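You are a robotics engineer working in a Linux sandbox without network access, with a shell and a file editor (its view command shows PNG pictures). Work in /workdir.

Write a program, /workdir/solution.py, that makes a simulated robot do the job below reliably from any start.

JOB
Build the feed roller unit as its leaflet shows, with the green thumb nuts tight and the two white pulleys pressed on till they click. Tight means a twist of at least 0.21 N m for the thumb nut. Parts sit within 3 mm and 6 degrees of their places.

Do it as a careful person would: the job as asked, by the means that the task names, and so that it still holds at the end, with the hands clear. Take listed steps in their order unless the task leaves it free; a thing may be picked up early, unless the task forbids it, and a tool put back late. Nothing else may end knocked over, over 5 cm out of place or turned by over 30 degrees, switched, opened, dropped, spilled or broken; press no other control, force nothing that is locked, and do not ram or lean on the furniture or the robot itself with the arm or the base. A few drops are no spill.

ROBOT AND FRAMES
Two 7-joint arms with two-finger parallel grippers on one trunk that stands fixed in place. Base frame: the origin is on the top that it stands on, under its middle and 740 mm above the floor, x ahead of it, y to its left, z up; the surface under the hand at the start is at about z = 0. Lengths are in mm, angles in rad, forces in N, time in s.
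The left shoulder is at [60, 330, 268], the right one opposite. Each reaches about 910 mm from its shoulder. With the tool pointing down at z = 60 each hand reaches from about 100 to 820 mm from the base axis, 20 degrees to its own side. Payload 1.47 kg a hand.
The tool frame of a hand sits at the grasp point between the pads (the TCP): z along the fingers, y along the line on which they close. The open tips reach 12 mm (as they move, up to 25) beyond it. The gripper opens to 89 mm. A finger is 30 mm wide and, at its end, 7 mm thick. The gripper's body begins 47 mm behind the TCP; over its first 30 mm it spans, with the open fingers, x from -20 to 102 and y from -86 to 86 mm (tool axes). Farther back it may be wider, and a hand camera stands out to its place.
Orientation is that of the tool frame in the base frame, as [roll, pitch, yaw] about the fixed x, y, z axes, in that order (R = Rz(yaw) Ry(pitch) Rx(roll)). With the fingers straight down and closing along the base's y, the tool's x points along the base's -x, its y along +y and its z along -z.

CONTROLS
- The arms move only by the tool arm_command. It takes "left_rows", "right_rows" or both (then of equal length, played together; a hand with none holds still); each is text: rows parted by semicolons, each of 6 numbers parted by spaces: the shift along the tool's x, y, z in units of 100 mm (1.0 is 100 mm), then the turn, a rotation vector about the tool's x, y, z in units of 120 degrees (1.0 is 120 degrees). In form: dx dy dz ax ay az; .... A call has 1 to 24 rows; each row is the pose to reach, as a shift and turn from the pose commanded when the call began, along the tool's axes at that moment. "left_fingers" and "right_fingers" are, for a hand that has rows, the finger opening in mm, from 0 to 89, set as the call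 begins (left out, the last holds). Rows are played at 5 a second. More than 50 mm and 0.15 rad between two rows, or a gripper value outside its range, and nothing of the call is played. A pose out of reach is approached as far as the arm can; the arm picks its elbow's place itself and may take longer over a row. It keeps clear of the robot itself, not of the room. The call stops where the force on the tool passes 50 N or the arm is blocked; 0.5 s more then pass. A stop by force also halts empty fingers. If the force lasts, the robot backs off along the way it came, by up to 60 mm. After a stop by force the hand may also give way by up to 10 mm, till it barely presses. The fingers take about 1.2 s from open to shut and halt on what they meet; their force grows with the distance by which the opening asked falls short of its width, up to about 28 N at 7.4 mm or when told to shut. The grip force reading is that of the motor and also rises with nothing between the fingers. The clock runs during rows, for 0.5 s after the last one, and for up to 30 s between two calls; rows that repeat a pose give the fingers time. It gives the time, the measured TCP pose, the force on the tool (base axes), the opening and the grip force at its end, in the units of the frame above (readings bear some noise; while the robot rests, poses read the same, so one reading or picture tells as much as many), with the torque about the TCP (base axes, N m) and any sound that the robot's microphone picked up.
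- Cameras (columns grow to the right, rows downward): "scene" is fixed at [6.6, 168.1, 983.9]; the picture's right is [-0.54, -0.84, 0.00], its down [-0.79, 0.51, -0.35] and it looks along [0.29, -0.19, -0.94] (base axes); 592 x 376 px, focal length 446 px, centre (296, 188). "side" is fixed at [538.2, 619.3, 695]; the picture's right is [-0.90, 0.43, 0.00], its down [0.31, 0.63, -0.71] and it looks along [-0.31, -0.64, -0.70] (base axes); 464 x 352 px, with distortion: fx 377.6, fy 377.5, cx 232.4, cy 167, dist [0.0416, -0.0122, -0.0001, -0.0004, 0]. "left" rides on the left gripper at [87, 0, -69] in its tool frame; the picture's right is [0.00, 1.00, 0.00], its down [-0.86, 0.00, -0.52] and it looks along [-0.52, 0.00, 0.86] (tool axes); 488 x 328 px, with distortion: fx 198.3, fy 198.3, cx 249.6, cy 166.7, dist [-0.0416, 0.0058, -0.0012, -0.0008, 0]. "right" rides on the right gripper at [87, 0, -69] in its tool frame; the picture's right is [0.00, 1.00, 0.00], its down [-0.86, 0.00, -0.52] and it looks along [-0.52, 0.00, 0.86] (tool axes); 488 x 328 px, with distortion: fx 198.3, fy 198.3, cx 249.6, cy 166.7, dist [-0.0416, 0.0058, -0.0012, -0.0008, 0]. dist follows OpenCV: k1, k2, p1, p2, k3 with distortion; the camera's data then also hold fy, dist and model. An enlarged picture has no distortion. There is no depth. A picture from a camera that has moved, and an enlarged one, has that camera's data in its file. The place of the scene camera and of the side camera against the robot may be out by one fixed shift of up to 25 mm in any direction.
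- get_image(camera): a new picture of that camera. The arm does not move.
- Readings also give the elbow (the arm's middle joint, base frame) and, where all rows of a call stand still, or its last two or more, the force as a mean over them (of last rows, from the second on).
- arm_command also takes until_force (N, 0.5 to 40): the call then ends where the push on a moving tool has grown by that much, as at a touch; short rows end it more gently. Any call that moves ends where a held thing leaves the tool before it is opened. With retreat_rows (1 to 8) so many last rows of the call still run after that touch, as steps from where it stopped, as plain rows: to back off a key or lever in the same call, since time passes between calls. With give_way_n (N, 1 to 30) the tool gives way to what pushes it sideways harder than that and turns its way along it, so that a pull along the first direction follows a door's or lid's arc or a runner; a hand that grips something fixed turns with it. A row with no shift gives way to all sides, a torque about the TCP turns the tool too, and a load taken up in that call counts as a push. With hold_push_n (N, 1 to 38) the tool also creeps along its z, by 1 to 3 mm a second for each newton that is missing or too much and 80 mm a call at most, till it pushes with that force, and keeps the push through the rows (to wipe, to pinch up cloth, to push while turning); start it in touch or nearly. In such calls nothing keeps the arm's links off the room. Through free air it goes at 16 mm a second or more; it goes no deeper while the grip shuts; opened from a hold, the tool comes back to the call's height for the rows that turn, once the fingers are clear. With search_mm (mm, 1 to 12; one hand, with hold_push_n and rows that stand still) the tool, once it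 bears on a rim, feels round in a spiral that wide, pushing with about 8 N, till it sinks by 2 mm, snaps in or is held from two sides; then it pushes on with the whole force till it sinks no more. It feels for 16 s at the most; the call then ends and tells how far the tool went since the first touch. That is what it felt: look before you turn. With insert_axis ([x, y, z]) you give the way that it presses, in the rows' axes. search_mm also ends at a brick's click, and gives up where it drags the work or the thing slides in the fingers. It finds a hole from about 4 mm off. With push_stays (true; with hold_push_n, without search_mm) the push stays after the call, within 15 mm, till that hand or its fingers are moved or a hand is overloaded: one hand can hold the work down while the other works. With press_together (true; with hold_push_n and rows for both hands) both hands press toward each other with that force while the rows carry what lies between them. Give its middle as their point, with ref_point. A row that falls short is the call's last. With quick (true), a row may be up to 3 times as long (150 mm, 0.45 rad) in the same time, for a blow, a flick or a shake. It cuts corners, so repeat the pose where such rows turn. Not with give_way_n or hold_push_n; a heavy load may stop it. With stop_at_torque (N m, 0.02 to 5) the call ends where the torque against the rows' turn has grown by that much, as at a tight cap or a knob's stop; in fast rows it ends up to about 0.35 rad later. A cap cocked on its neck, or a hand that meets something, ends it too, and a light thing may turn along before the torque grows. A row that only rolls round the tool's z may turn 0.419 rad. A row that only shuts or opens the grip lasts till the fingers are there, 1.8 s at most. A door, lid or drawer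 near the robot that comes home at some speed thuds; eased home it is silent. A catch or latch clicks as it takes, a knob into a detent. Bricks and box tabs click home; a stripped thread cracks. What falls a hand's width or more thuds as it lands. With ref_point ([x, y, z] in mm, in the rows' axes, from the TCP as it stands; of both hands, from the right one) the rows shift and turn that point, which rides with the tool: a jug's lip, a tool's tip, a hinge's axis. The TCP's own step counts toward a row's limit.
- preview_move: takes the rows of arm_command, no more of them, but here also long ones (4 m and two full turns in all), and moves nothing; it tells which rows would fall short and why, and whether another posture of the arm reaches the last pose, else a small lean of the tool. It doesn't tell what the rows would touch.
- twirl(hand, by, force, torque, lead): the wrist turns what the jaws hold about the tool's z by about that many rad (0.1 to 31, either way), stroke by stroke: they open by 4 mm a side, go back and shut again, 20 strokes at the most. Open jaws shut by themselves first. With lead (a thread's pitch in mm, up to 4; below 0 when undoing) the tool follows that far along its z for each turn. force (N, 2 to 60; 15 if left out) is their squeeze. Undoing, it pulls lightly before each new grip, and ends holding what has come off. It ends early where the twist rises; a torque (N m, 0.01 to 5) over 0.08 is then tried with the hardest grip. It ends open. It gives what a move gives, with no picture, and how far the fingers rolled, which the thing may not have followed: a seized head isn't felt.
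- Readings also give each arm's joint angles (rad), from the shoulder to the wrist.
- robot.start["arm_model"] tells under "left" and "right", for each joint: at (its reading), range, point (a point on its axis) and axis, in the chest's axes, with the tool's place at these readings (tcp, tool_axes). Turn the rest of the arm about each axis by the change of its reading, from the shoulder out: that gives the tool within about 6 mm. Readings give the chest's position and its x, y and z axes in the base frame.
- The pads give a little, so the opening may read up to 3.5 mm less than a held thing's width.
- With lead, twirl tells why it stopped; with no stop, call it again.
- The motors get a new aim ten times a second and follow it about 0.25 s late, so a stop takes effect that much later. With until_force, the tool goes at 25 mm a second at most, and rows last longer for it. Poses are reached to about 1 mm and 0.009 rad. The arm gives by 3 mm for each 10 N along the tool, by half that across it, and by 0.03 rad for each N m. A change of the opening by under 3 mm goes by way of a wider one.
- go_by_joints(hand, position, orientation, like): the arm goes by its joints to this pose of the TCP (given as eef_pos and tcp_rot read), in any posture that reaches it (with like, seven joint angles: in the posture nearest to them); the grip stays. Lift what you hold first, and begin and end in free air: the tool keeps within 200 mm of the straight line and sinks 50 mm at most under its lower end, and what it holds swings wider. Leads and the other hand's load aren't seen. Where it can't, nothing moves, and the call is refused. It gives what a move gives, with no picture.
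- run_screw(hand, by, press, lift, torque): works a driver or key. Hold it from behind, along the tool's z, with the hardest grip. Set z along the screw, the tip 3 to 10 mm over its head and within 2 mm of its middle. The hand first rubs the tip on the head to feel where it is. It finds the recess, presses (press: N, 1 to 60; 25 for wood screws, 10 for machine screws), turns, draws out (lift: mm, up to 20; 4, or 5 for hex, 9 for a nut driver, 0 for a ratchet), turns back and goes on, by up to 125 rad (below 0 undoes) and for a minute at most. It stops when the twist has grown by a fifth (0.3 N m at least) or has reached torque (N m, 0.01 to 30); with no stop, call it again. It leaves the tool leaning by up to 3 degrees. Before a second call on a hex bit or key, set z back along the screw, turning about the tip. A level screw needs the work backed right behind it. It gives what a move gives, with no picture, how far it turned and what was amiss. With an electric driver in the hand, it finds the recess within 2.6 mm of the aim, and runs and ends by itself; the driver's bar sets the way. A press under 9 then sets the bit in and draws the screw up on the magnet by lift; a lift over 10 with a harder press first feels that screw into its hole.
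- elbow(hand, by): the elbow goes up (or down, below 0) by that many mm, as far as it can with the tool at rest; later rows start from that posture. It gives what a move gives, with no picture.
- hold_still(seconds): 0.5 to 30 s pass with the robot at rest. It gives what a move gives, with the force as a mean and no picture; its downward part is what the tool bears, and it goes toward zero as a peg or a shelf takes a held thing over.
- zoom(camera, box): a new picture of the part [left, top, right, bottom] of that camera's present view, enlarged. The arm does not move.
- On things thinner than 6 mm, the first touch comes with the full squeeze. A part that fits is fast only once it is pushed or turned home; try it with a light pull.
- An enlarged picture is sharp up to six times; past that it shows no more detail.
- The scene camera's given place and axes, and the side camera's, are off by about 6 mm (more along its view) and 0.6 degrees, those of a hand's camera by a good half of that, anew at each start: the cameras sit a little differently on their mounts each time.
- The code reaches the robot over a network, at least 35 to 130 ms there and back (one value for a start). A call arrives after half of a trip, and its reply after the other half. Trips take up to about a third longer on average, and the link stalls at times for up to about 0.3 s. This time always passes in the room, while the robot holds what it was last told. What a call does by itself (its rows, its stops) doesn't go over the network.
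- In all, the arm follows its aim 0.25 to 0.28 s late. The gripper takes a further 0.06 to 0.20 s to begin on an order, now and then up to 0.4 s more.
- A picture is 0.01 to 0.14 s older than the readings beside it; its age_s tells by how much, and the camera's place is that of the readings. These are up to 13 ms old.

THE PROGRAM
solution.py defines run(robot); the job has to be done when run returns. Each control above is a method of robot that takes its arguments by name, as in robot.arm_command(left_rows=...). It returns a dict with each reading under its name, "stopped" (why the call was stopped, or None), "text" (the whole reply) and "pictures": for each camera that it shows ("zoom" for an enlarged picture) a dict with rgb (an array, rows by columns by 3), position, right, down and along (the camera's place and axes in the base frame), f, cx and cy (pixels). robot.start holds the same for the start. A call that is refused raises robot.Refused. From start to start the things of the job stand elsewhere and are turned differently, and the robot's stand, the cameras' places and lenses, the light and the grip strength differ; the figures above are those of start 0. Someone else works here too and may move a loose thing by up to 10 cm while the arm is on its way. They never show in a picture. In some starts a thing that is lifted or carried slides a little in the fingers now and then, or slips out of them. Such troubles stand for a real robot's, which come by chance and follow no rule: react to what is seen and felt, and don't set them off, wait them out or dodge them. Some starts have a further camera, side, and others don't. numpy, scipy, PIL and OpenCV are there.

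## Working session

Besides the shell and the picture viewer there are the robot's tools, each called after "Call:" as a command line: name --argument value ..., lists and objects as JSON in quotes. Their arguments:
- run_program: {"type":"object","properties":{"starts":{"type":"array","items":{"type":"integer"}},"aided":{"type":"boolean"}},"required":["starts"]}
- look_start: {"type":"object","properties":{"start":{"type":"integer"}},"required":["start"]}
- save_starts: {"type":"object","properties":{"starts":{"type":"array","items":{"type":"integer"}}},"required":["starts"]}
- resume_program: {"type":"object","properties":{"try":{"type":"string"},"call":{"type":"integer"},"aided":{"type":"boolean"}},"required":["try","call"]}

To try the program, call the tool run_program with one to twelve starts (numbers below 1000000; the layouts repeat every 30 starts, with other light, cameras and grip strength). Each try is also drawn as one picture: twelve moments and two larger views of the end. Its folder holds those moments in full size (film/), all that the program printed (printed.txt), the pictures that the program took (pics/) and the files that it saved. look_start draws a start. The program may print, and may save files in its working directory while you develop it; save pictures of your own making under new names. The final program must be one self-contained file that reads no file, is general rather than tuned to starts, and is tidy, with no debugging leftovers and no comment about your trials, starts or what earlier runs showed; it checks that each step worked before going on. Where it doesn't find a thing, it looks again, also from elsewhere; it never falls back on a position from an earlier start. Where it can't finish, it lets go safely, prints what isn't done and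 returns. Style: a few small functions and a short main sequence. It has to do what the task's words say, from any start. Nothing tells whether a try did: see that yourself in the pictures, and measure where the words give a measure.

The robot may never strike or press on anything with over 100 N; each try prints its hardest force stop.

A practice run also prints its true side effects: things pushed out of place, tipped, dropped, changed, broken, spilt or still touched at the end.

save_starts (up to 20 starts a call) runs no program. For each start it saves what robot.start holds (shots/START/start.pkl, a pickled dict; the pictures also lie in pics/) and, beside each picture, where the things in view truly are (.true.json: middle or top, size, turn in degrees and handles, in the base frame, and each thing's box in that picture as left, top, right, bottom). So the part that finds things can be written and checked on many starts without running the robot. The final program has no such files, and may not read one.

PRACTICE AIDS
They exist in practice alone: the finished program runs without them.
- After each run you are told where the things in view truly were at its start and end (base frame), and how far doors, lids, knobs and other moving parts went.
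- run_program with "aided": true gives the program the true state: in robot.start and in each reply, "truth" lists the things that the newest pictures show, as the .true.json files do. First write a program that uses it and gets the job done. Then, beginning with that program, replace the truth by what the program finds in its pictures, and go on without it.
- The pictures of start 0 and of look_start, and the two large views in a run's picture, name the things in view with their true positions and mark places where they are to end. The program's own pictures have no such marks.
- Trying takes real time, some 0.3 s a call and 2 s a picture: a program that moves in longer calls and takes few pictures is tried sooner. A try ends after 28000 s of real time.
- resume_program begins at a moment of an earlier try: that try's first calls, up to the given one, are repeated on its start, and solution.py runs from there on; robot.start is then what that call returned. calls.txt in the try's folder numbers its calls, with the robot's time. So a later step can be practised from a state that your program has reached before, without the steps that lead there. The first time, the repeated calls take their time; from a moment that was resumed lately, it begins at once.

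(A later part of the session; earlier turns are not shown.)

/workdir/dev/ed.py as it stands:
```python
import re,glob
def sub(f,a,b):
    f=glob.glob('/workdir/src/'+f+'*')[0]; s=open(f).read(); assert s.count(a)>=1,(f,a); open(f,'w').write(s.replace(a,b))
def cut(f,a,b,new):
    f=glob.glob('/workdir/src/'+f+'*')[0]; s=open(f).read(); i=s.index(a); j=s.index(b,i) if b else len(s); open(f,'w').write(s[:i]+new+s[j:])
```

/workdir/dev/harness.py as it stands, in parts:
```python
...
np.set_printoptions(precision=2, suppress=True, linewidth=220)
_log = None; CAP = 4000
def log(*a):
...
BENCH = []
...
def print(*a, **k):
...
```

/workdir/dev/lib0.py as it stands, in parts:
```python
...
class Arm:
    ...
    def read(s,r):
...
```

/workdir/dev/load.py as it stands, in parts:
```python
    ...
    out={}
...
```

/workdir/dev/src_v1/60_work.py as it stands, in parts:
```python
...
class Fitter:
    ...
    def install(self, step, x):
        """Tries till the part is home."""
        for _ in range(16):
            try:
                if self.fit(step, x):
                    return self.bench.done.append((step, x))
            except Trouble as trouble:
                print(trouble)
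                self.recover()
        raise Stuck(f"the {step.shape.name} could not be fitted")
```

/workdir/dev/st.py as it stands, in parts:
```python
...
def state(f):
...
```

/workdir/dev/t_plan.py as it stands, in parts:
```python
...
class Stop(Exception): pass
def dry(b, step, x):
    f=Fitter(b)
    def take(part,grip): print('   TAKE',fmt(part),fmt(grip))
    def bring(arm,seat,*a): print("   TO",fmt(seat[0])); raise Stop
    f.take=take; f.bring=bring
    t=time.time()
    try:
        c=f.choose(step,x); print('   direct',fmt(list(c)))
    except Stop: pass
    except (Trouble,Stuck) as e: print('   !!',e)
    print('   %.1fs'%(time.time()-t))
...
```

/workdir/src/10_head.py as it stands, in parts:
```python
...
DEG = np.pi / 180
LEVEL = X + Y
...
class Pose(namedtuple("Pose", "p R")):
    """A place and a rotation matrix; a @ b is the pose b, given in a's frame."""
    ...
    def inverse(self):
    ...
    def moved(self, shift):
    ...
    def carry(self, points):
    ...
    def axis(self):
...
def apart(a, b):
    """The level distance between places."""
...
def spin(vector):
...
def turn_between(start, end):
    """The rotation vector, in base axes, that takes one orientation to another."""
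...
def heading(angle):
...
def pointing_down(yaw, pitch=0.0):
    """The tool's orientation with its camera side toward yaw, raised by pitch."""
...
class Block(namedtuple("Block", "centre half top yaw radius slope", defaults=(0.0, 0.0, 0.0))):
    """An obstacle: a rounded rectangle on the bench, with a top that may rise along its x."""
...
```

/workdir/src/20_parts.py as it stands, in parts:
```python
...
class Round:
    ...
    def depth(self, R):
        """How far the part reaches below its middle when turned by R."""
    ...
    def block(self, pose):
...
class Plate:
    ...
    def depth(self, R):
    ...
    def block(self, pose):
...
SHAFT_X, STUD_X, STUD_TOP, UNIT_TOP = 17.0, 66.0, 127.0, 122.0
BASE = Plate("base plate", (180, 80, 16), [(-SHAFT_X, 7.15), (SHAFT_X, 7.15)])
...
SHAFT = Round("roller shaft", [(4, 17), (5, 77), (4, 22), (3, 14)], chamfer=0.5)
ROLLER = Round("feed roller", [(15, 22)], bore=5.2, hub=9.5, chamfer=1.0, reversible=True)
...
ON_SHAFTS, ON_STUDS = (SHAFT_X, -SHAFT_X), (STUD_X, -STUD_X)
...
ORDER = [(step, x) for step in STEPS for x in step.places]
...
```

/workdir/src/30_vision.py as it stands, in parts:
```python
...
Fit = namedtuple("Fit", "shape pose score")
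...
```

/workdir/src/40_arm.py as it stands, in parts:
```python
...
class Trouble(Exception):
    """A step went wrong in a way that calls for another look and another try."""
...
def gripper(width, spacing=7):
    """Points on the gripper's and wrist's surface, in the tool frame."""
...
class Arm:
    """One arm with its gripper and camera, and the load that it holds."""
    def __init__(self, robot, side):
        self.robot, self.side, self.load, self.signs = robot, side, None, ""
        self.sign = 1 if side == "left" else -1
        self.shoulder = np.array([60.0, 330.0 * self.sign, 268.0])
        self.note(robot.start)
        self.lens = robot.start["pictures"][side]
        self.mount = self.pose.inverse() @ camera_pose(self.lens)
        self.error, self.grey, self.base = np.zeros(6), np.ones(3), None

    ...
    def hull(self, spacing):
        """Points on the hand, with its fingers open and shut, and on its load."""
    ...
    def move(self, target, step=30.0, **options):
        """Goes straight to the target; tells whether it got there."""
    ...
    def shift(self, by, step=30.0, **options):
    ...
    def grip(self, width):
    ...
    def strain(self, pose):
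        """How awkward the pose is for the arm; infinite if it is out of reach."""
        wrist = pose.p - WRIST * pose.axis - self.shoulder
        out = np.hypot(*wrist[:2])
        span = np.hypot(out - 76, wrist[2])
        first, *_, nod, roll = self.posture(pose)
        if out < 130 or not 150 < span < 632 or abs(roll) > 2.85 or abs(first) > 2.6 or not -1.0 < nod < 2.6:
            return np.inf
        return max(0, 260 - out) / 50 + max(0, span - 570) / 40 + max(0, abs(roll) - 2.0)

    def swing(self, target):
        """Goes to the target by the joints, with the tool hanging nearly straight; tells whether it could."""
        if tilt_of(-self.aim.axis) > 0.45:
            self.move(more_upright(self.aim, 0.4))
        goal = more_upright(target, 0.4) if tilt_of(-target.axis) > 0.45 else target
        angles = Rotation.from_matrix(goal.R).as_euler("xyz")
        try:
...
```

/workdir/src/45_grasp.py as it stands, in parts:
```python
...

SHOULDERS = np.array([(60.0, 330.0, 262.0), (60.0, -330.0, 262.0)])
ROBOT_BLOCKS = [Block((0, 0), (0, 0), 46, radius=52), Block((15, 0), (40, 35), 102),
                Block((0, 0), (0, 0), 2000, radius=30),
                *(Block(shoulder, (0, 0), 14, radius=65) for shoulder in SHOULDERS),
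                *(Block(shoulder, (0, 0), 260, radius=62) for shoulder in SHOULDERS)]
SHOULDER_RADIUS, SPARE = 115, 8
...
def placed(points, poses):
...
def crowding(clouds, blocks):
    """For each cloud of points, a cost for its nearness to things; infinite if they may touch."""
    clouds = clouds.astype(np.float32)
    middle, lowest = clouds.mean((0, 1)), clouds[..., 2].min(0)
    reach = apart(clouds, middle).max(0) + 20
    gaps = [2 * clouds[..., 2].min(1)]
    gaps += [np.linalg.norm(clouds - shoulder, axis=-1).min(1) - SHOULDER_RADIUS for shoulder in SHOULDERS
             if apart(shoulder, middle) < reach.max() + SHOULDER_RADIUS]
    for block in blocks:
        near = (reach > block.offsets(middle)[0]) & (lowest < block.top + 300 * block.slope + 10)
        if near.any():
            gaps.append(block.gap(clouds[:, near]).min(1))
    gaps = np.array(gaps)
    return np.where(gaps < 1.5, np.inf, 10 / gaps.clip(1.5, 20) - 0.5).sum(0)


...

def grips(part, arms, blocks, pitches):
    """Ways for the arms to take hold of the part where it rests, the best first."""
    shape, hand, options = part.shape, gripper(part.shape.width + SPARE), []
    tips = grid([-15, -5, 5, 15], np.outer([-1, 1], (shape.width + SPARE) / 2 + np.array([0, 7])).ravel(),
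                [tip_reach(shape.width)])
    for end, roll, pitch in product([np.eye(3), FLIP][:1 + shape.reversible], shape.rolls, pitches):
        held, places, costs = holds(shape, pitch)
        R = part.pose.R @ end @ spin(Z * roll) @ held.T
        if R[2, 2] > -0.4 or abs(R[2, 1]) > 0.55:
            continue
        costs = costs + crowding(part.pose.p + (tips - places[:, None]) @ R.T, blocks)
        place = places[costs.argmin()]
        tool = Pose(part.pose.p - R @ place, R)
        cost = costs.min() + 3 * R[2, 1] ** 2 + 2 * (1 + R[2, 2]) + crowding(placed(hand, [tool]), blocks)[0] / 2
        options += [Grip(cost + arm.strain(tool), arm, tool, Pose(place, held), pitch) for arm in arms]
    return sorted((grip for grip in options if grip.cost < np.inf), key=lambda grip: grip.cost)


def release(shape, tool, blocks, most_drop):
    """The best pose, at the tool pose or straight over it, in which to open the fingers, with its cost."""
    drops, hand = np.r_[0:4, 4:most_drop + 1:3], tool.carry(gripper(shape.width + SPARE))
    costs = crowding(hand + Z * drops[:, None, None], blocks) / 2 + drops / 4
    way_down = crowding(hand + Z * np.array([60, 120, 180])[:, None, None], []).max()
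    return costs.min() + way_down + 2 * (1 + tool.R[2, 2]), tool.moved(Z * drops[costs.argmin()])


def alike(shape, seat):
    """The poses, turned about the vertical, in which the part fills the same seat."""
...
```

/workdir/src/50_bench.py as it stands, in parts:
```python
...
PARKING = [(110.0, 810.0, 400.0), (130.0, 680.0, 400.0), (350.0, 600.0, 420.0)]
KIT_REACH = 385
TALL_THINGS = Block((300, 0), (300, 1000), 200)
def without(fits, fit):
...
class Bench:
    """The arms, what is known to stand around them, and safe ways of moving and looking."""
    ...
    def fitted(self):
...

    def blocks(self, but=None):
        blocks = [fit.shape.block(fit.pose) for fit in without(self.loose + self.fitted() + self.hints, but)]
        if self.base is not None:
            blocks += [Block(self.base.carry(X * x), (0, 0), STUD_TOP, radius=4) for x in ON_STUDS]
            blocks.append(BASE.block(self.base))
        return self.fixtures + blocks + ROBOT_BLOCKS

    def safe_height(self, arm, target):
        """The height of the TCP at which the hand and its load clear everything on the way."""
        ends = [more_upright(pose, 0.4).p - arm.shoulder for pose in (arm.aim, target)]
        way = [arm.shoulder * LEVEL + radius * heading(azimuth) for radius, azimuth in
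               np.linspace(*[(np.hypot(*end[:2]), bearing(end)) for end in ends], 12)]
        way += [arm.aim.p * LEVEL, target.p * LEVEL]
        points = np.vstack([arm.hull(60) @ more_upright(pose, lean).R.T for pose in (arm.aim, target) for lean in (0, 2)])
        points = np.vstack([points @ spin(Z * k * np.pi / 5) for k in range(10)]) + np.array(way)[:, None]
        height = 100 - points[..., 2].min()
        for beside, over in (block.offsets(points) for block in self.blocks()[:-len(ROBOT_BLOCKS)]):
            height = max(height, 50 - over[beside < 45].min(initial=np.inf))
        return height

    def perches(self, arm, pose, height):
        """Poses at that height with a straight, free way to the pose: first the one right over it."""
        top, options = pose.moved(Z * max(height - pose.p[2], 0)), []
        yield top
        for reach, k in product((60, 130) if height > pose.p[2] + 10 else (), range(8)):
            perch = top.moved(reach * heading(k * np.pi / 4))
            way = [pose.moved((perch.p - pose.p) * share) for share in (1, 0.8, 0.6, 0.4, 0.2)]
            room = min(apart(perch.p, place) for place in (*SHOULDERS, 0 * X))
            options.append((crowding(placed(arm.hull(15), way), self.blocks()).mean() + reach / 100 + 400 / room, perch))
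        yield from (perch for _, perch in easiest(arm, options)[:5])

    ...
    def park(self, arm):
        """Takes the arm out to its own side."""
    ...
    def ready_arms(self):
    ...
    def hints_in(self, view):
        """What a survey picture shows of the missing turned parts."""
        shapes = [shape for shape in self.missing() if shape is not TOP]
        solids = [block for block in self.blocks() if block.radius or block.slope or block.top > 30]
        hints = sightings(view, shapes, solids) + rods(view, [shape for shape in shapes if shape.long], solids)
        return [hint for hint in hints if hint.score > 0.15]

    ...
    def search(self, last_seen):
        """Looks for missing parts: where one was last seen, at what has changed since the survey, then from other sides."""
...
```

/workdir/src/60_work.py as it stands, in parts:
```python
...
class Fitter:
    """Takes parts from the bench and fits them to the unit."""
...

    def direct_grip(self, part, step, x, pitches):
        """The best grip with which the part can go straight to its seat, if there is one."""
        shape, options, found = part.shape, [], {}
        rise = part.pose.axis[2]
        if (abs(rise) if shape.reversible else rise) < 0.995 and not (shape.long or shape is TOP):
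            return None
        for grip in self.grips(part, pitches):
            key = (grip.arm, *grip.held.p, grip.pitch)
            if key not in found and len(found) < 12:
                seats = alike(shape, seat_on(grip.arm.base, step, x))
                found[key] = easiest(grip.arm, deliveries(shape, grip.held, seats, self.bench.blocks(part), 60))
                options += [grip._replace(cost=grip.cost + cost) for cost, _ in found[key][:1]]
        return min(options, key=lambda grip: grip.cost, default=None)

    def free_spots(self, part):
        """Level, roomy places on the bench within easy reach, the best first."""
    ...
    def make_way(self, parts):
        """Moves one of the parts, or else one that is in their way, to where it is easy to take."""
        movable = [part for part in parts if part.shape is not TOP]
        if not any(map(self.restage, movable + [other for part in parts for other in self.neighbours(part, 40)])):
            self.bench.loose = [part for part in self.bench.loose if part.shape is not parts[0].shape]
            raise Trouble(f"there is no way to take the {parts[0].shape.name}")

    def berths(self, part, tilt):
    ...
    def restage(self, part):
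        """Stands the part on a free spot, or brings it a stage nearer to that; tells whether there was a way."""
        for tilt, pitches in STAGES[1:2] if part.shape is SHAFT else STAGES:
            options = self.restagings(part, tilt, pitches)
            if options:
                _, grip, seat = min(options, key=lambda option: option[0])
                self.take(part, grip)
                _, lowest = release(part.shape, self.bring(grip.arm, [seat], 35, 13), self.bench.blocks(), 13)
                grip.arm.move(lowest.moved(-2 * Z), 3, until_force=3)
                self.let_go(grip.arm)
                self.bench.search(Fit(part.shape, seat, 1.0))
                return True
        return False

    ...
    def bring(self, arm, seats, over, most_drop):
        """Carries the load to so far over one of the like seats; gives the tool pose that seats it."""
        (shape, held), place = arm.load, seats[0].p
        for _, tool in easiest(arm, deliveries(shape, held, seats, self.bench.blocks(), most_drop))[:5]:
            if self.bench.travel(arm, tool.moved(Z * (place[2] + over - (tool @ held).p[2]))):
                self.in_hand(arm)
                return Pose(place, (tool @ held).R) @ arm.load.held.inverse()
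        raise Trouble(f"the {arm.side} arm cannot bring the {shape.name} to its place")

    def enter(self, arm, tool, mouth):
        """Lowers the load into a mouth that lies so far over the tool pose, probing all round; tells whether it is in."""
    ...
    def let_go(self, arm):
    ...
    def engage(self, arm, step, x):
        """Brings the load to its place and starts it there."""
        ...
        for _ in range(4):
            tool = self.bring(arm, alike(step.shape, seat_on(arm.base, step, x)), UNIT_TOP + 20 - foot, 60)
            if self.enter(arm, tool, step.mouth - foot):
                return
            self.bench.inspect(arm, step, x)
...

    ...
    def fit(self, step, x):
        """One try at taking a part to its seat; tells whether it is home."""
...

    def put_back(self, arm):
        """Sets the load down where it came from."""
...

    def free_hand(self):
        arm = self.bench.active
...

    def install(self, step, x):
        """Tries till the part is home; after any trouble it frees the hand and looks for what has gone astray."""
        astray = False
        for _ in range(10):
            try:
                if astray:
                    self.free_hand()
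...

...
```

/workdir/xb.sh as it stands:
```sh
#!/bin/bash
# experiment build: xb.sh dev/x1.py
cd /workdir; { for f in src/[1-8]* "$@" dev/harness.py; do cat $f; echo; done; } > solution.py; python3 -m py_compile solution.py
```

```bash
cd /workdir && python3 - <<'EOF'
import glob,re
for d in sorted(glob.glob('runs/01[4-9]_*')+glob.glob('runs/02*')):
    try: L=open(d+'/log.txt').read().split('\n')
    except: continue
    for i,l in enumerate(L):
        if l.startswith('SAID') and 'slipped' in l:
            j=max(k for k in range(i) if L[k].startswith('>> clasp'))
            calls=[x for x in L[j:i+3] if x.startswith('  #') and '->' in x]
            g=[k for k,x in enumerate(calls) if 'fingers=0.0' in x][0]
            P=[(re.search(r'#\d+ (\w+)',x)[1][:2],re.search(r' p \[(.*?)\]',x)[1].split(', '),re.search(r' w ([\d.]+) ([\d.]+)',x).groups()) for x in calls[g:]]
            k=[n for n,p in enumerate(P) if float(p[2][1])<15][:1] or [len(P)-1]; k=k[0]
            aft=[x for x in L[i:] if x.startswith('== examine') and '-> None' not in x][:1]
            print(d[5:],l.split()[3],'call',k,P[k][0],'from',[round(float(v)) for v in P[k-1][1]],'to',[round(float(v)) for v in P[k][1]],'found',re.search(r'-> \w+ (\[.*?\] t\d+)',aft[0])[1] if aft else None)
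EOF
```

```text
020_start0 pillar call 4 ar from [263, -57, 278] to [263, -57, 278] found [ 311.9 -137.6   52.2] t0
020_start0 nut call 1 ar from [381, 4, 35] to [382, 2, 61] found [386.1   2.7  12. ] t45
020_start21 roller call 3 ar from [452, -44, 224] to [452, -43, 223] found [448.7 -43.8  11. ] t0
020_start21 pillar call 2 ar from [372, -283, 125] to [372, -283, 125] found [ 371.8 -283.4   52.4] t0
020_start21 pillar call 4 ar from [263, 74, 280] to [263, 74, 280] found [351.7 -40.4  53.8] t0
020_start8 bush call 1 ar from [320, -274, 32] to [320, -274, 58] found [ 317.4 -289.3    9.1] t180
020_start8 bush call 1 ar from [380, 50, 28] to [380, 50, 53] found [392.8  21.6   9.2] t180
020_start8 bush call 3 go from [392, 21, 165] to [379, 50, 165] found [376.   60.    9.3] t180
020_start8 bush call 3 ar from [376, 60, 181] to [377, 60, 182] found [372.4  55.6   9. ] t180
021_start13 bush call 4 ar from [302, 571, 262] to [303, 573, 263] found [264.1 621.1  10.5] t90
021_start13 nut call 3 ar from [123, 632, 222] to [123, 632, 222] found [404.  365.1   7.6] t0
021_start13 nut call 45 go from [110, 810, 400] to [98, -84, 430] found [404.  365.1   7.6] t0
021_start14 pillar call 8 ar from [262, -155, 150] to [262, -155, 150] found [108.5  81.5   8. ] t0
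021_start14 nut call 2 ar from [187, -146, 59] to [187, -146, 220] found [108.5  81.5   8. ] t0
021_start8 bush call 3 ar from [97, 225, 220] to [116, 168, 220] found [200.1 270.   18.2] t88
021_start8 bush call 2 ar from [388, 76, 53] to [388, 76, 207] found [371.2  87.6   9.2] t180
```

```bash
cd /workdir && cat > dev/x_map.py <<'EOF'
def experiment(robot):
    import re
    bench = Bench(robot); bench.fixtures = []
    L, R = bench.arms
    for arm in bench.arms: bench.park(arm); arm.grip(38)
    out = []
    def line(arm, centre, th, z, Rm, tag):
        poses = [Pose(centre * LEVEL + r * heading(th * DEG) + Z * z, Rm) for r in np.arange(250, 40, -9.0)]
        rows = [np.r_[st.p / 100, turn_between(np.eye(3), st.R) / (120 * DEG)] for st in (arm.aim.inverse() @ p for p in poses)]
        r = robot._r.preview_move(**{arm.side + '_rows': '; '.join(' '.join('%.4f' % v for v in row) for row in rows)})
        out.append((tag, th, z, Rm, r.get(arm.side + ' hand would fall short', '')))
    for tag, arm, centre, ths in (('own', L, L.shoulder, (-110, -60, -20, 25, 70, 110)), ('other', R, L.shoulder, (-90, -65, -40, -15)), ('mast', R, 0 * X, (-40, 0, 40))):
        if tag == 'other': bench.park(L)
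        for th in ths:
            for pitch, roll in ((40, 0), (0, 0), (0, 90)) if tag != 'own' else ((40, 0),):
                Rm = pointing_down(th * DEG, -pitch * DEG) @ spin(Z * roll * DEG)
                start = Pose(centre * LEVEL + 250 * heading(th * DEG) + Z * 250, Rm)
                arm.move(arm.aim.moved(Z * (300 - arm.aim.p[2])))
                if not arm.swing(start): continue
                for z in (35, 55, 75, 95, 115, 135, 165, 200, 250):
                    line(arm, centre, th, z, Rm, (tag, pitch, roll))
    _pk.dump(out, open('map.pkl', 'wb'))
run = experiment
EOF
./xb.sh dev/x_map.py
```

```text
(no output)
```

Call:
run_program --starts '[11]'

```text
start 11: the program ran to its end; ended at 189 s after 319 calls; force stops 0; side effects: none; picture: runs/022_start11/film.png
truly, at the start (base frame, mm): bronze bush middle [301.0, 378.0, 17.0], turned 103.0 degrees; roller shaft middle [381.0, 252.0, 75.0], turned 90.0 degrees; feed roller middle [150.0, 368.0, 11.0], turned -65.0 degrees; feed roller middle [406.0, 126.0, 11.0], turned -88.0 degrees; short sleeve middle [435.0, 215.0, 15.0], turned -177.0 degrees; long pillar middle [381.0, 364.0, 52.0], turned 90.0 degrees; bronze bush middle [443.0, 305.0, 9.0], turned -96.0 degrees; bronze bush middle [338.0, -177.0, 17.0], turned -45.0 degrees; roller shaft middle [405.0, -49.0, 75.0], turned 86.0 degrees; feed roller middle [107.0, 247.0, 11.0], turned 15.0 degrees; feed roller middle [150.0, 58.0, 11.0], turned -96.0 degrees; short sleeve middle [312.0, -99.0, 23.0], turned -90.0 degrees; long pillar middle [398.0, -161.0, 52.0], turned 86.0 degrees; bronze bush middle [127.0, 131.0, 9.0], turned -163.0 degrees; top plate middle [355.0, 111.0, 5.0], turned -90.0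 degrees; thumb nut middle [229.0, 453.0, 8.0], turned -163.0 degrees
truly, at the end (base frame, mm): bronze bush middle [301.0, 378.0, 17.0], turned 103.0 degrees; roller shaft middle [381.0, 252.0, 75.0], turned 90.0 degrees; feed roller middle [150.0, 368.0, 11.0], turned -65.0 degrees; feed roller middle [406.0, 126.0, 11.0], turned -88.0 degrees; short sleeve middle [435.0, 215.0, 15.0], turned -177.0 degrees; long pillar middle [381.0, 364.0, 52.0], turned 90.0 degrees; bronze bush middle [443.0, 305.0, 9.0], turned -96.0 degrees; bronze bush middle [338.0, -177.0, 17.0], turned -45.0 degrees; roller shaft middle [405.0, -49.0, 75.0], turned 86.0 degrees; feed roller middle [107.0, 247.0, 11.0], turned 15.0 degrees; feed roller middle [150.0, 58.0, 11.0], turned -96.0 degrees; short sleeve middle [312.0, -99.0, 23.0], turned -90.0 degrees; long pillar middle [398.0, -161.0, 52.0], turned 86.0 degrees; bronze bush middle [127.0, 131.0, 9.0], turned -163.0 degrees; top plate middle [355.0, 111.0, 5.0], turned -90.0 degrees; thumb nut middle [229.0, 453.0, 8.0], turned -163.0 degrees
done 0 calls 85 clock 188.4 real 197 cpu 2
```

```bash
cd /workdir/dev && cat > t_x.py <<'EOF'
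from st import *
from collections import defaultdict
m=pickle.load(open('../runs/022_start11/map.pkl','rb')); T=defaultdict(list); H=gripper(38,4); D=[]
for tag,th,z,Rm,txt in m:
    g=re.search(r'\(row (\d+): (.*?); short by ([\d.]+)',txt)
    if g:
        why='B' if 'body' in g[2] else 'O' if 'other' in g[2] else 'S' if 'itself' in g[2] else 'j'
        r=259-9*int(g[1])+float(g[3]); P=Pose(r*heading(th*DEG)+Z*z,Rm).carry(H); rr=np.hypot(P[:,0],P[:,1]); k=rr.argmin()
        s='%3d%s(%3d@%3d)'%(r,why,rr[k],P[k,2]) if tag[0]!='other' or why!='O' else '%3d%s[%3d]    '%(r,why,np.linalg.norm(P-Z*262,axis=1).min())
    else: s='ok'.ljust(13)
    T[tag,th].append(s)
for k,v in T.items(): print('%-5s%2d %2d %4d'%(*k[0],k[1]),' '.join(v))
EOF
python3 t_x.py
```

```text
own  40  0  -60  98B( 73@ 26) 103B( 78@ 46) 103B( 78@ 66) 103B( 78@ 86)  91B( 66@106)  91B( 66@126)  91B( 66@156)  95B( 70@191)  92B( 67@241)
own  40  0  -20 104B( 79@ 26) 109B( 84@ 46) 109B( 84@ 66) 109B( 84@ 86)  96B( 71@106)  97B( 72@126)  97B( 72@156)  96B( 71@191)  92B( 67@241)
own  40  0   25 104B( 79@ 26) 109B( 84@ 46) 109B( 84@ 66) 109B( 84@ 86)  98B( 73@106)  98B( 73@126)  98B( 73@156)  95B( 70@191)  94B( 69@241)
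own  40  0   70  95B( 70@ 26) 100B( 75@ 46) 100B( 75@ 66) 100B( 75@ 86)  96B( 71@106)  96B( 71@126)  96B( 71@156)  95B( 70@191)  93B( 68@241)
own  40  0  110  96B( 71@ 26) 103B( 78@ 46) 103B( 78@ 66) 103B( 78@ 86)  90B( 65@106)  90B( 65@126)  90B( 65@156)  94B( 69@191)  93B( 68@241)
other40  0  -90 290B(263@ 26) 268B(241@ 46) 224B(197@ 66) 222B(195@ 86) 216j(189@106) 191j(164@126)  93B( 68@156)  93O[ 97]      91O[ 69]    
other 0  0  -90 168B(111@153) 121B( 64@173) 142B( 85@193) 128O[ 86]     125O[ 73]     123O[ 66]     126O[ 69]     124O[ 69]     118O[ 92]    
other 0 90  -90 137B( 67@120) 137B( 67@140) 137B( 67@160) 137B( 67@180) 136B( 66@200) 139O[ 81]     137O[ 68]     134O[ 64]     130O[ 65]    
other40  0  -65  97B( 72@ 26) 101B( 76@ 46) 101B( 76@ 66) 101B( 76@ 86)  90B( 65@106)  90B( 65@126)  90B( 65@156)  93O[ 97]     107O[ 84]    
other 0  0  -65 120O[ 78]     120O[ 78]     123O[ 81]     129O[ 87]     131O[ 79]     139O[ 82]     140O[ 83]     139O[ 84]     151O[117]    
other 0 90  -65 146B( 76@119) 133B( 63@140) 133B( 63@160) 133O[ 85]     135O[ 87]     139O[ 81]     135O[ 66]     145O[ 75]     143O[ 77]    
other40  0  -40 102B( 77@ 26) 106B( 81@ 46) 107B( 82@ 66) 107B( 82@ 86)  94B( 69@106)  96O[108]     110O[119]     111O[111]     145O[121]    
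other 0  0  -40 153O[111]     154O[112]     154O[112]     155O[109]     162O[108]     173O[116]     173O[116]     173O[117]     176O[138]    
other 0 90  -40 153O[105]     154O[106]     154O[106]     155O[107]     159O[108]     163O[102]     166O[ 97]     176O[106]     175O[108]    
other40  0  -15 104B( 79@ 26) 109B( 84@ 46) 109B( 84@ 66) 109B( 84@ 86) 103O[121]     120O[131]     130O[139]     131O[127]     159O[134]    
other 0  0  -15 172O[130]     173O[131]     173O[131]     173O[125]     182O[128]     191O[134]     194O[137]     195O[139]     194O[153]    
other 0 90  -15 173O[125]     173O[125]     175O[127]     175O[127]     178O[124]     182O[119]     184O[114]     203O[133]     206O[138]    
mast 40  0  -40  77B( 53@ 26)  77B( 53@ 46)  55B( 33@ 66)  55B( 33@ 86) ok            ok            ok            ok            ok           
mast  0  0  -40  70B( 12@153)  68B( 11@173)  62B(  4@193)  58B(  0@213)  55B(  1@233)  50B(  0@253) ok            ok            ok           
mast  0 90  -40 103B( 33@120)  99B( 29@140)  85B( 15@160)  81B( 11@180)  76B(  6@200)  70B(  1@220)  61B(  1@250)  47B(  1@510) ok           
mast 40  0    0  76B( 52@ 26)  78B( 54@ 46)  55B( 33@ 66)  55B( 33@ 86) ok            ok            ok            ok            ok           
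mast  0  0    0  70B( 13@153)  66B(  9@173)  60B(  3@193)  55B(  1@213)  50B(  0@233) ok            ok            ok            ok           
mast  0 90    0 103B( 33@120)  92B( 22@140)  84B( 14@160)  78B(  8@180)  72B(  2@200)  68B(  2@220)  60B(  1@250)  51B(  1@320) ok           
mast 40  0   40  77B( 53@ 26)  79B( 55@ 46)  55B( 33@ 66)  55B( 33@ 86) ok            ok            ok            ok            ok           
mast  0  0   40  71B( 13@153)  67B(  9@173)  63B(  5@193)  60B(  2@213)  55B(  1@233)  51B(  0@253) ok            ok            ok           
mast  0 90   40 103B( 33@120) 100B( 30@140)  85B( 15@160)  81B( 11@180)  76B(  6@200)  72B(  2@220)  63B(  1@250) ok            ok           
```

```bash
cd /workdir && PYTHONPATH=dev python3 - <<'EOF'
from ed import *
cut('45','SHOULDERS = ','Grip = ','''SHOULDERS = [(60.0, 330.0, 0.0), (60.0, -330.0, 0.0)]
MAST = [Block((0, 0), (0, 0), 52, radius=54), Block((15, 0), (40, 35), 102), Block((0, 0), (0, 0), 2000, radius=30)]
COLUMNS = [Block(foot, (0, 0), top, radius=radius) for foot in SHOULDERS for top, radius in ((97, 83), (300, 72))]
SPARE = 8

''')
sub('45','''    gaps += [np.linalg.norm(clouds - shoulder, axis=-1).min(1) - SHOULDER_RADIUS for shoulder in SHOULDERS
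             if apart(shoulder, middle) < reach.max() + SHOULDER_RADIUS]
''','')
sub('45','''    way_down = crowding(hand + Z * np.array([60, 120, 180])[:, None, None], []).max()
    return costs.min() + way_down + 2''','''    return costs.min() + 2''')
sub('45','if R[2, 2] > -0.4 or abs(R[2, 1]) > 0.55:','if R[2, 2] > -0.4 or abs(R[2, 1]) > 0.55 or not len(places):')
sub('40','''        self.shoulder = np.array([60.0, 330.0 * self.sign, 268.0])
''','''        self.shoulder = np.array([60.0, 330.0 * self.sign, 268.0])
        self.other_shoulder = np.array([95.0, -330.0 * self.sign, 262.0])
''')
sub('40','''            return np.inf
        return max(0, 260 - out) / 50 + max(0, span - 570) / 40 + max(0, abs(roll) - 2.0)
''','''            return np.inf
        cost = max(0, 260 - out) / 50 + max(0, span - 570) / 40 + max(0, abs(roll) - 2.0)
        if apart(pose.p, self.other_shoulder) < 350:
            hand = pose.carry(gripper(40, 15)) - self.other_shoulder
            if np.linalg.norm(hand, axis=1).min() < 100:
                return np.inf
            cost += np.clip(125 - apart(hand, 0).min(), 0, 50) / 8
        return cost
''')
cut('50','    def blocks(','    def safe_height','''    def things(self, but=None):
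        """All that stands on the bench, as blocks."""
        blocks = [fit.shape.block(fit.pose) for fit in without(self.loose + self.fitted() + self.hints, but)]
        if self.base is not None:
            blocks += [Block(self.base.carry(X * x), (0, 0), STUD_TOP, radius=4) for x in ON_STUDS]
            blocks.append(BASE.block(self.base))
        return self.fixtures + blocks

    def blocks(self, but=None):
        return self.things(but) + MAST + COLUMNS

''')
sub('50','self.blocks()[:-len(ROBOT_BLOCKS)]','self.things()')
cut('50','''            way = [pose.moved((perch.p''','        yield from','''            way = placed(arm.hull(15), [pose.moved((perch.p - pose.p) * share) for share in (1, 0.8, 0.6, 0.4, 0.2)])
            room = min(apart(perch.p, place) for place in (*SHOULDERS, 0 * X))
            near = crowding(way, self.things() + MAST) + np.minimum(crowding(way, COLUMNS), 10)
            options.append((near.mean() + reach / 100 + 400 / room, perch))
''')
sub('50','''        return [hint for hint in hints if hint.score > 0.15]''','''        return [hint for hint in hints if hint.score > 0.15 and hint.pose.p[0] > BENCH_BACK]''')
sub('50','KIT_REACH = 385','KIT_REACH, BENCH_BACK = 385, -75')
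cut('60','    def grips(','    def direct_grip','''    def doubt(self, grip):
        """How much the grips that have failed speak against this one."""
        return sum(1 + 2 * np.exp(-np.sum((tool.axis - grip.tool.axis) ** 2) / 0.06)
                   + 3 * np.exp(-np.sum(turn_between(tool.R, grip.tool.R) ** 2) / 0.25)
                   for arm, tool in self.failed if arm is grip.arm and apart(tool.p, grip.tool.p) < 40)

    def grips(self, part, pitches):
        """The ways to take the part that are still worth a try, the best first."""
        options = grips(part, self.bench.ready_arms(), self.bench.blocks(part), pitches)
        options = [grip._replace(cost=grip.cost + doubt + 0.5 * (grip.arm is not self.bench.active))
                   for grip in options for doubt in [self.doubt(grip)] if doubt < 5.5]
        return sorted(options, key=lambda grip: grip.cost)

''')
sub('60','''            self.bench.loose = [part for part in self.bench.loose if part.shape is not parts[0].shape]
''','''            self.bench.loose = [part for part in self.bench.loose if part.shape is not parts[0].shape]
            self.failed = []
''')
sub('60','''                _, lowest = release(part.shape, self.bring(grip.arm, [seat], 35, 13), self.bench.blocks(), 13)
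                grip.arm.move(lowest.moved(-2 * Z), 3, until_force=3)
                self.let_go(grip.arm)
                self.bench.search(Fit(part.shape, seat, 1.0))
''','''                if not self.set_down(grip.arm, [seat]):
                    raise Trouble(f"the {part.shape.name} cannot be put down as planned")
                self.bench.search(self.origin)
''')
sub('60','''gives the tool pose that seats it."""''','''gives the tool pose that seats it, if it got there."""''')
sub('60','''        raise Trouble(f"the {arm.side} arm cannot bring the {shape.name} to its place")
''','''        return None
''')
sub('60','''            if self.enter(arm, tool, step.mouth - foot):
''','''            if tool is None:
                raise Trouble(f"the {arm.side} arm cannot bring the {step.shape.name} to its place")
            if self.enter(arm, tool, step.mouth - foot):
''')
cut('60','    def put_back(','    def free_hand','''    def set_down(self, arm, seats):
        """Puts the load on the bench, or a standing shaft into its socket; tells whether the arm got there."""
        shape, tool = arm.load.shape, self.bring(arm, seats, 35, 13)
        if tool is None:
            return False
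        if shape is SHAFT and seats[0].axis[2] > 0.99:
            self.enter(arm, tool, 15)
        self.origin = Fit(shape, tool @ arm.load.held, 1.0)
        arm.move(release(shape, tool, self.bench.blocks(), 13)[1].moved(-2 * Z), 3, until_force=3)
        self.let_go(arm)
        return True

    def put_back(self, arm):
        """Sets the load down where it came from, else on a free spot, else right under the hand."""
        shape, pose, _ = self.origin
        spots = [spot + Z * shape.depth(pose.R) for spot in self.free_spots(self.origin)[:3]]
        if not any(self.set_down(arm, seats) for seats in [[pose]] + [alike(shape, Pose(spot, pose.R)) for spot in spots]):
            arm.shift(-Z * arm.aim.p[2], 5, until_force=3)
            self.let_go(arm)

''')
sub('60','''        for _ in range(10):
            try:
                if astray''','''        for _ in range(16):
            try:
                if astray''')
EOF
grep -n 'ROBOT_BLOCKS\|SHOULDER_RADIUS' src/* dev/harness.py; cd dev; cat > t_x.py <<'EOF'
from t_plan import *
for run in ('021_start11','021_start25','021_start12'):
    b=state(run); print(run,len(b.done)); dry(b,*ORDER[len(b.done)])
    if '11' in run:
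        b.loose=[p for p in b.loose if not (p.shape is ROLLER and p.pose.p[1]>300)]; dry(b,*ORDER[len(b.done)])
    if '25' in run:
        b.loose=[p for p in b.loose if not (p.shape is ROLLER and p.pose.p[1]>300)]; dry(b,*ORDER[len(b.done)])
EOF
python3 t_x.py; python3 t_plan.py 021_start25 020_start3
```

```text
021_start11 8
   TAKE roller [151.2 367.7   9.6] t0/3 s0.84 grip 6.7 left pitch 40 tool [164.8 373.7  33.6] tilt 40 yaw 24 held [ 4.   0.  27.9]
021_start25 8
  roller [236.4 438.9  15.5] t30/93 s0.74
   TAKE roller [236.4 438.9  15.5] t30/93 s0.74 grip 2.0 left pitch -10 tool [236.7 447.7  39.8] tilt 20 yaw 103 held [ 0.   0.  25.9]Traceback (most recent call last):
  File "/workdir/dev/t_x.py", line 3, in <module>
    b=state(run); print(run,len(b.done)); dry(b,*ORDER[len(b.done)])
                                          ~~~^^^^^^^^^^^^^^^^^^^^^^^
  File "/workdir/dev/t_plan.py", line 10, in dry
    c=f.choose(step,x); print('   direct',fmt(list(c)))
  File "<string>", line 1379, in choose
  File "<string>", line 1219, in make_way
  File "<string>", line 1256, in restage
  File "<string>", line 1436, in set_down
AttributeError: 'NoneType' object has no attribute 'shape'
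Traceback (most recent call last):
  File "/workdir/dev/t_plan.py", line 21, in <module>
    print(' ',fmt(p)); dry(b,step,x); b.loose=keep
                       ~~~^^^^^^^^^^
  File "/workdir/dev/t_plan.py", line 10, in dry
    c=f.choose(step,x); print('   direct',fmt(list(c)))
  File "<string>", line 1379, in choose
  File "<string>", line 1219, in make_way
  File "<string>", line 1256, in restage
  File "<string>", line 1436, in set_down
AttributeError: 'NoneType' object has no attribute 'shape'
```

```bash
cd /workdir/dev; sed -i 's/f.take=take; f.bring=bring/f.take=take; f.set_down=bring/' t_plan.py; python3 t_x.py; python3 t_plan.py 020_start3
```

```text
021_start11 8
   TAKE roller [151.2 367.7   9.6] t0/3 s0.84 grip 6.7 left pitch 40 tool [164.8 373.7  33.6] tilt 40 yaw 24 held [ 4.   0.  27.9]
   TO [160.  -50.6  11. ] ax[ 0.   0.  57.3]
   5.7s
   TAKE roller [105.9 247.7  10.2] t0/-97 s0.84 grip 6.2 left pitch 30 tool [114.8 232.2  33.2] tilt 30 yaw -60 held [-4.   0.  28.9]
   TO [160.  -50.6  11. ] ax[ 0.   0.  57.3]
   5.4s
021_start25 8
   TAKE roller [183.4 221.6  10.7] t0/-72 s0.88 grip 2.5 left pitch 20 tool [188.1 220.6  35.5] tilt 20 yaw -12 held [ 4.   0.  24.9]
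   TO [140.  -90.9  11. ] ax[ 0.   0.  57.3]
   4.9s
   TAKE roller [183.4 221.6  10.7] t0/-72 s0.88 grip 2.5 left pitch 20 tool [188.1 220.6  35.5] tilt 20 yaw -12 held [ 4.   0.  24.9]
   TO [140.  -90.9  11. ] ax[ 0.   0.  57.3]
   4.6s
021_start12 12
   TAKE nut [341.1 -37.9  18.6] t0/25 s0.77 grip 1.6 right pitch 0 tool [341.1 -37.9  43.5] tilt 0 yaw -0 held [ 0.   0.  24.9]
   TO [140.  -60.8   8. ] ax[ 0.   0.  57.3]
   6.3s
020_start3 16
  bush [341.5  69.2  10.1] t88/-179 s0.60
   TAKE bush [341.5  69.2  10.1] t88/-179 s0.60 grip 1.9 left pitch 90 tool [337.4  69.1  32.5] tilt 2 yaw 1 held [ 4.8  0.  22.2]
   TO [340.  70.  11.] ax[ 9.9 56.4  0. ]
   6.6s
```

```bash
cd /workdir && PYTHONPATH=dev python3 - <<'EOF'
from ed import *
sub('60','''        astray = False
        for _ in range(16):''','''        astray, self.failed = False, []
        for _ in range(16):''')
EOF
cat > dev/x_drop.py <<'EOF'
# drops on purpose, to exercise the recovery
DROPS = {}
def inject(plan):
    DROPS.update(plan)
    def drop(arm, phase):
        n = len(BENCH[-1].done)
        if arm.load and DROPS.get(n) == phase:
            del DROPS[n]; log('SAID DROP', arm.load.shape.name, phase, arm.pose.p)
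            load, arm.load = arm.load, None
            arm.grip(arm.width + 10); arm.load = load; arm.grip(0); arm.grip(0)
    take, rise, swing = Fitter.take, Bench.rise, Arm.swing
    def t(self, part, grip): take(self, part, grip); drop(grip.arm, 'lift')
    def r(self, arm, h):
        if arm.load and DROPS.get(len(BENCH[-1].done)) == 'rise': arm.shift(Z * (h - arm.aim.p[2]) * 0.6); drop(arm, 'rise')
        return rise(self, arm, h)
    def s(self, target):
        if self.load and DROPS.get(len(BENCH[-1].done)) == 'way': swing(self, Pose((self.aim.p + target.p) / 2, self.aim.R)); drop(self, 'way')
        ok = swing(self, target); drop(self, 'over'); return ok
    Fitter.take, Bench.rise, Arm.swing = t, r, s
EOF
cat > dev/x_d1.py <<'EOF'
_run0 = run
def run(robot):
    rng = np.random.default_rng(int(abs(robot.start['left_eef_pos'][0]) * 10))
    inject({n: str(rng.choice(['rise', 'way', 'over'])) for n in (2, 3)})
    del ORDER[4:]
    _run0(robot)
EOF
sed -i 's/CAP = 4000/CAP = 2400/' dev/harness.py; ./xb.sh dev/x_drop.py dev/x_d1.py
```

```text
(no output)
```

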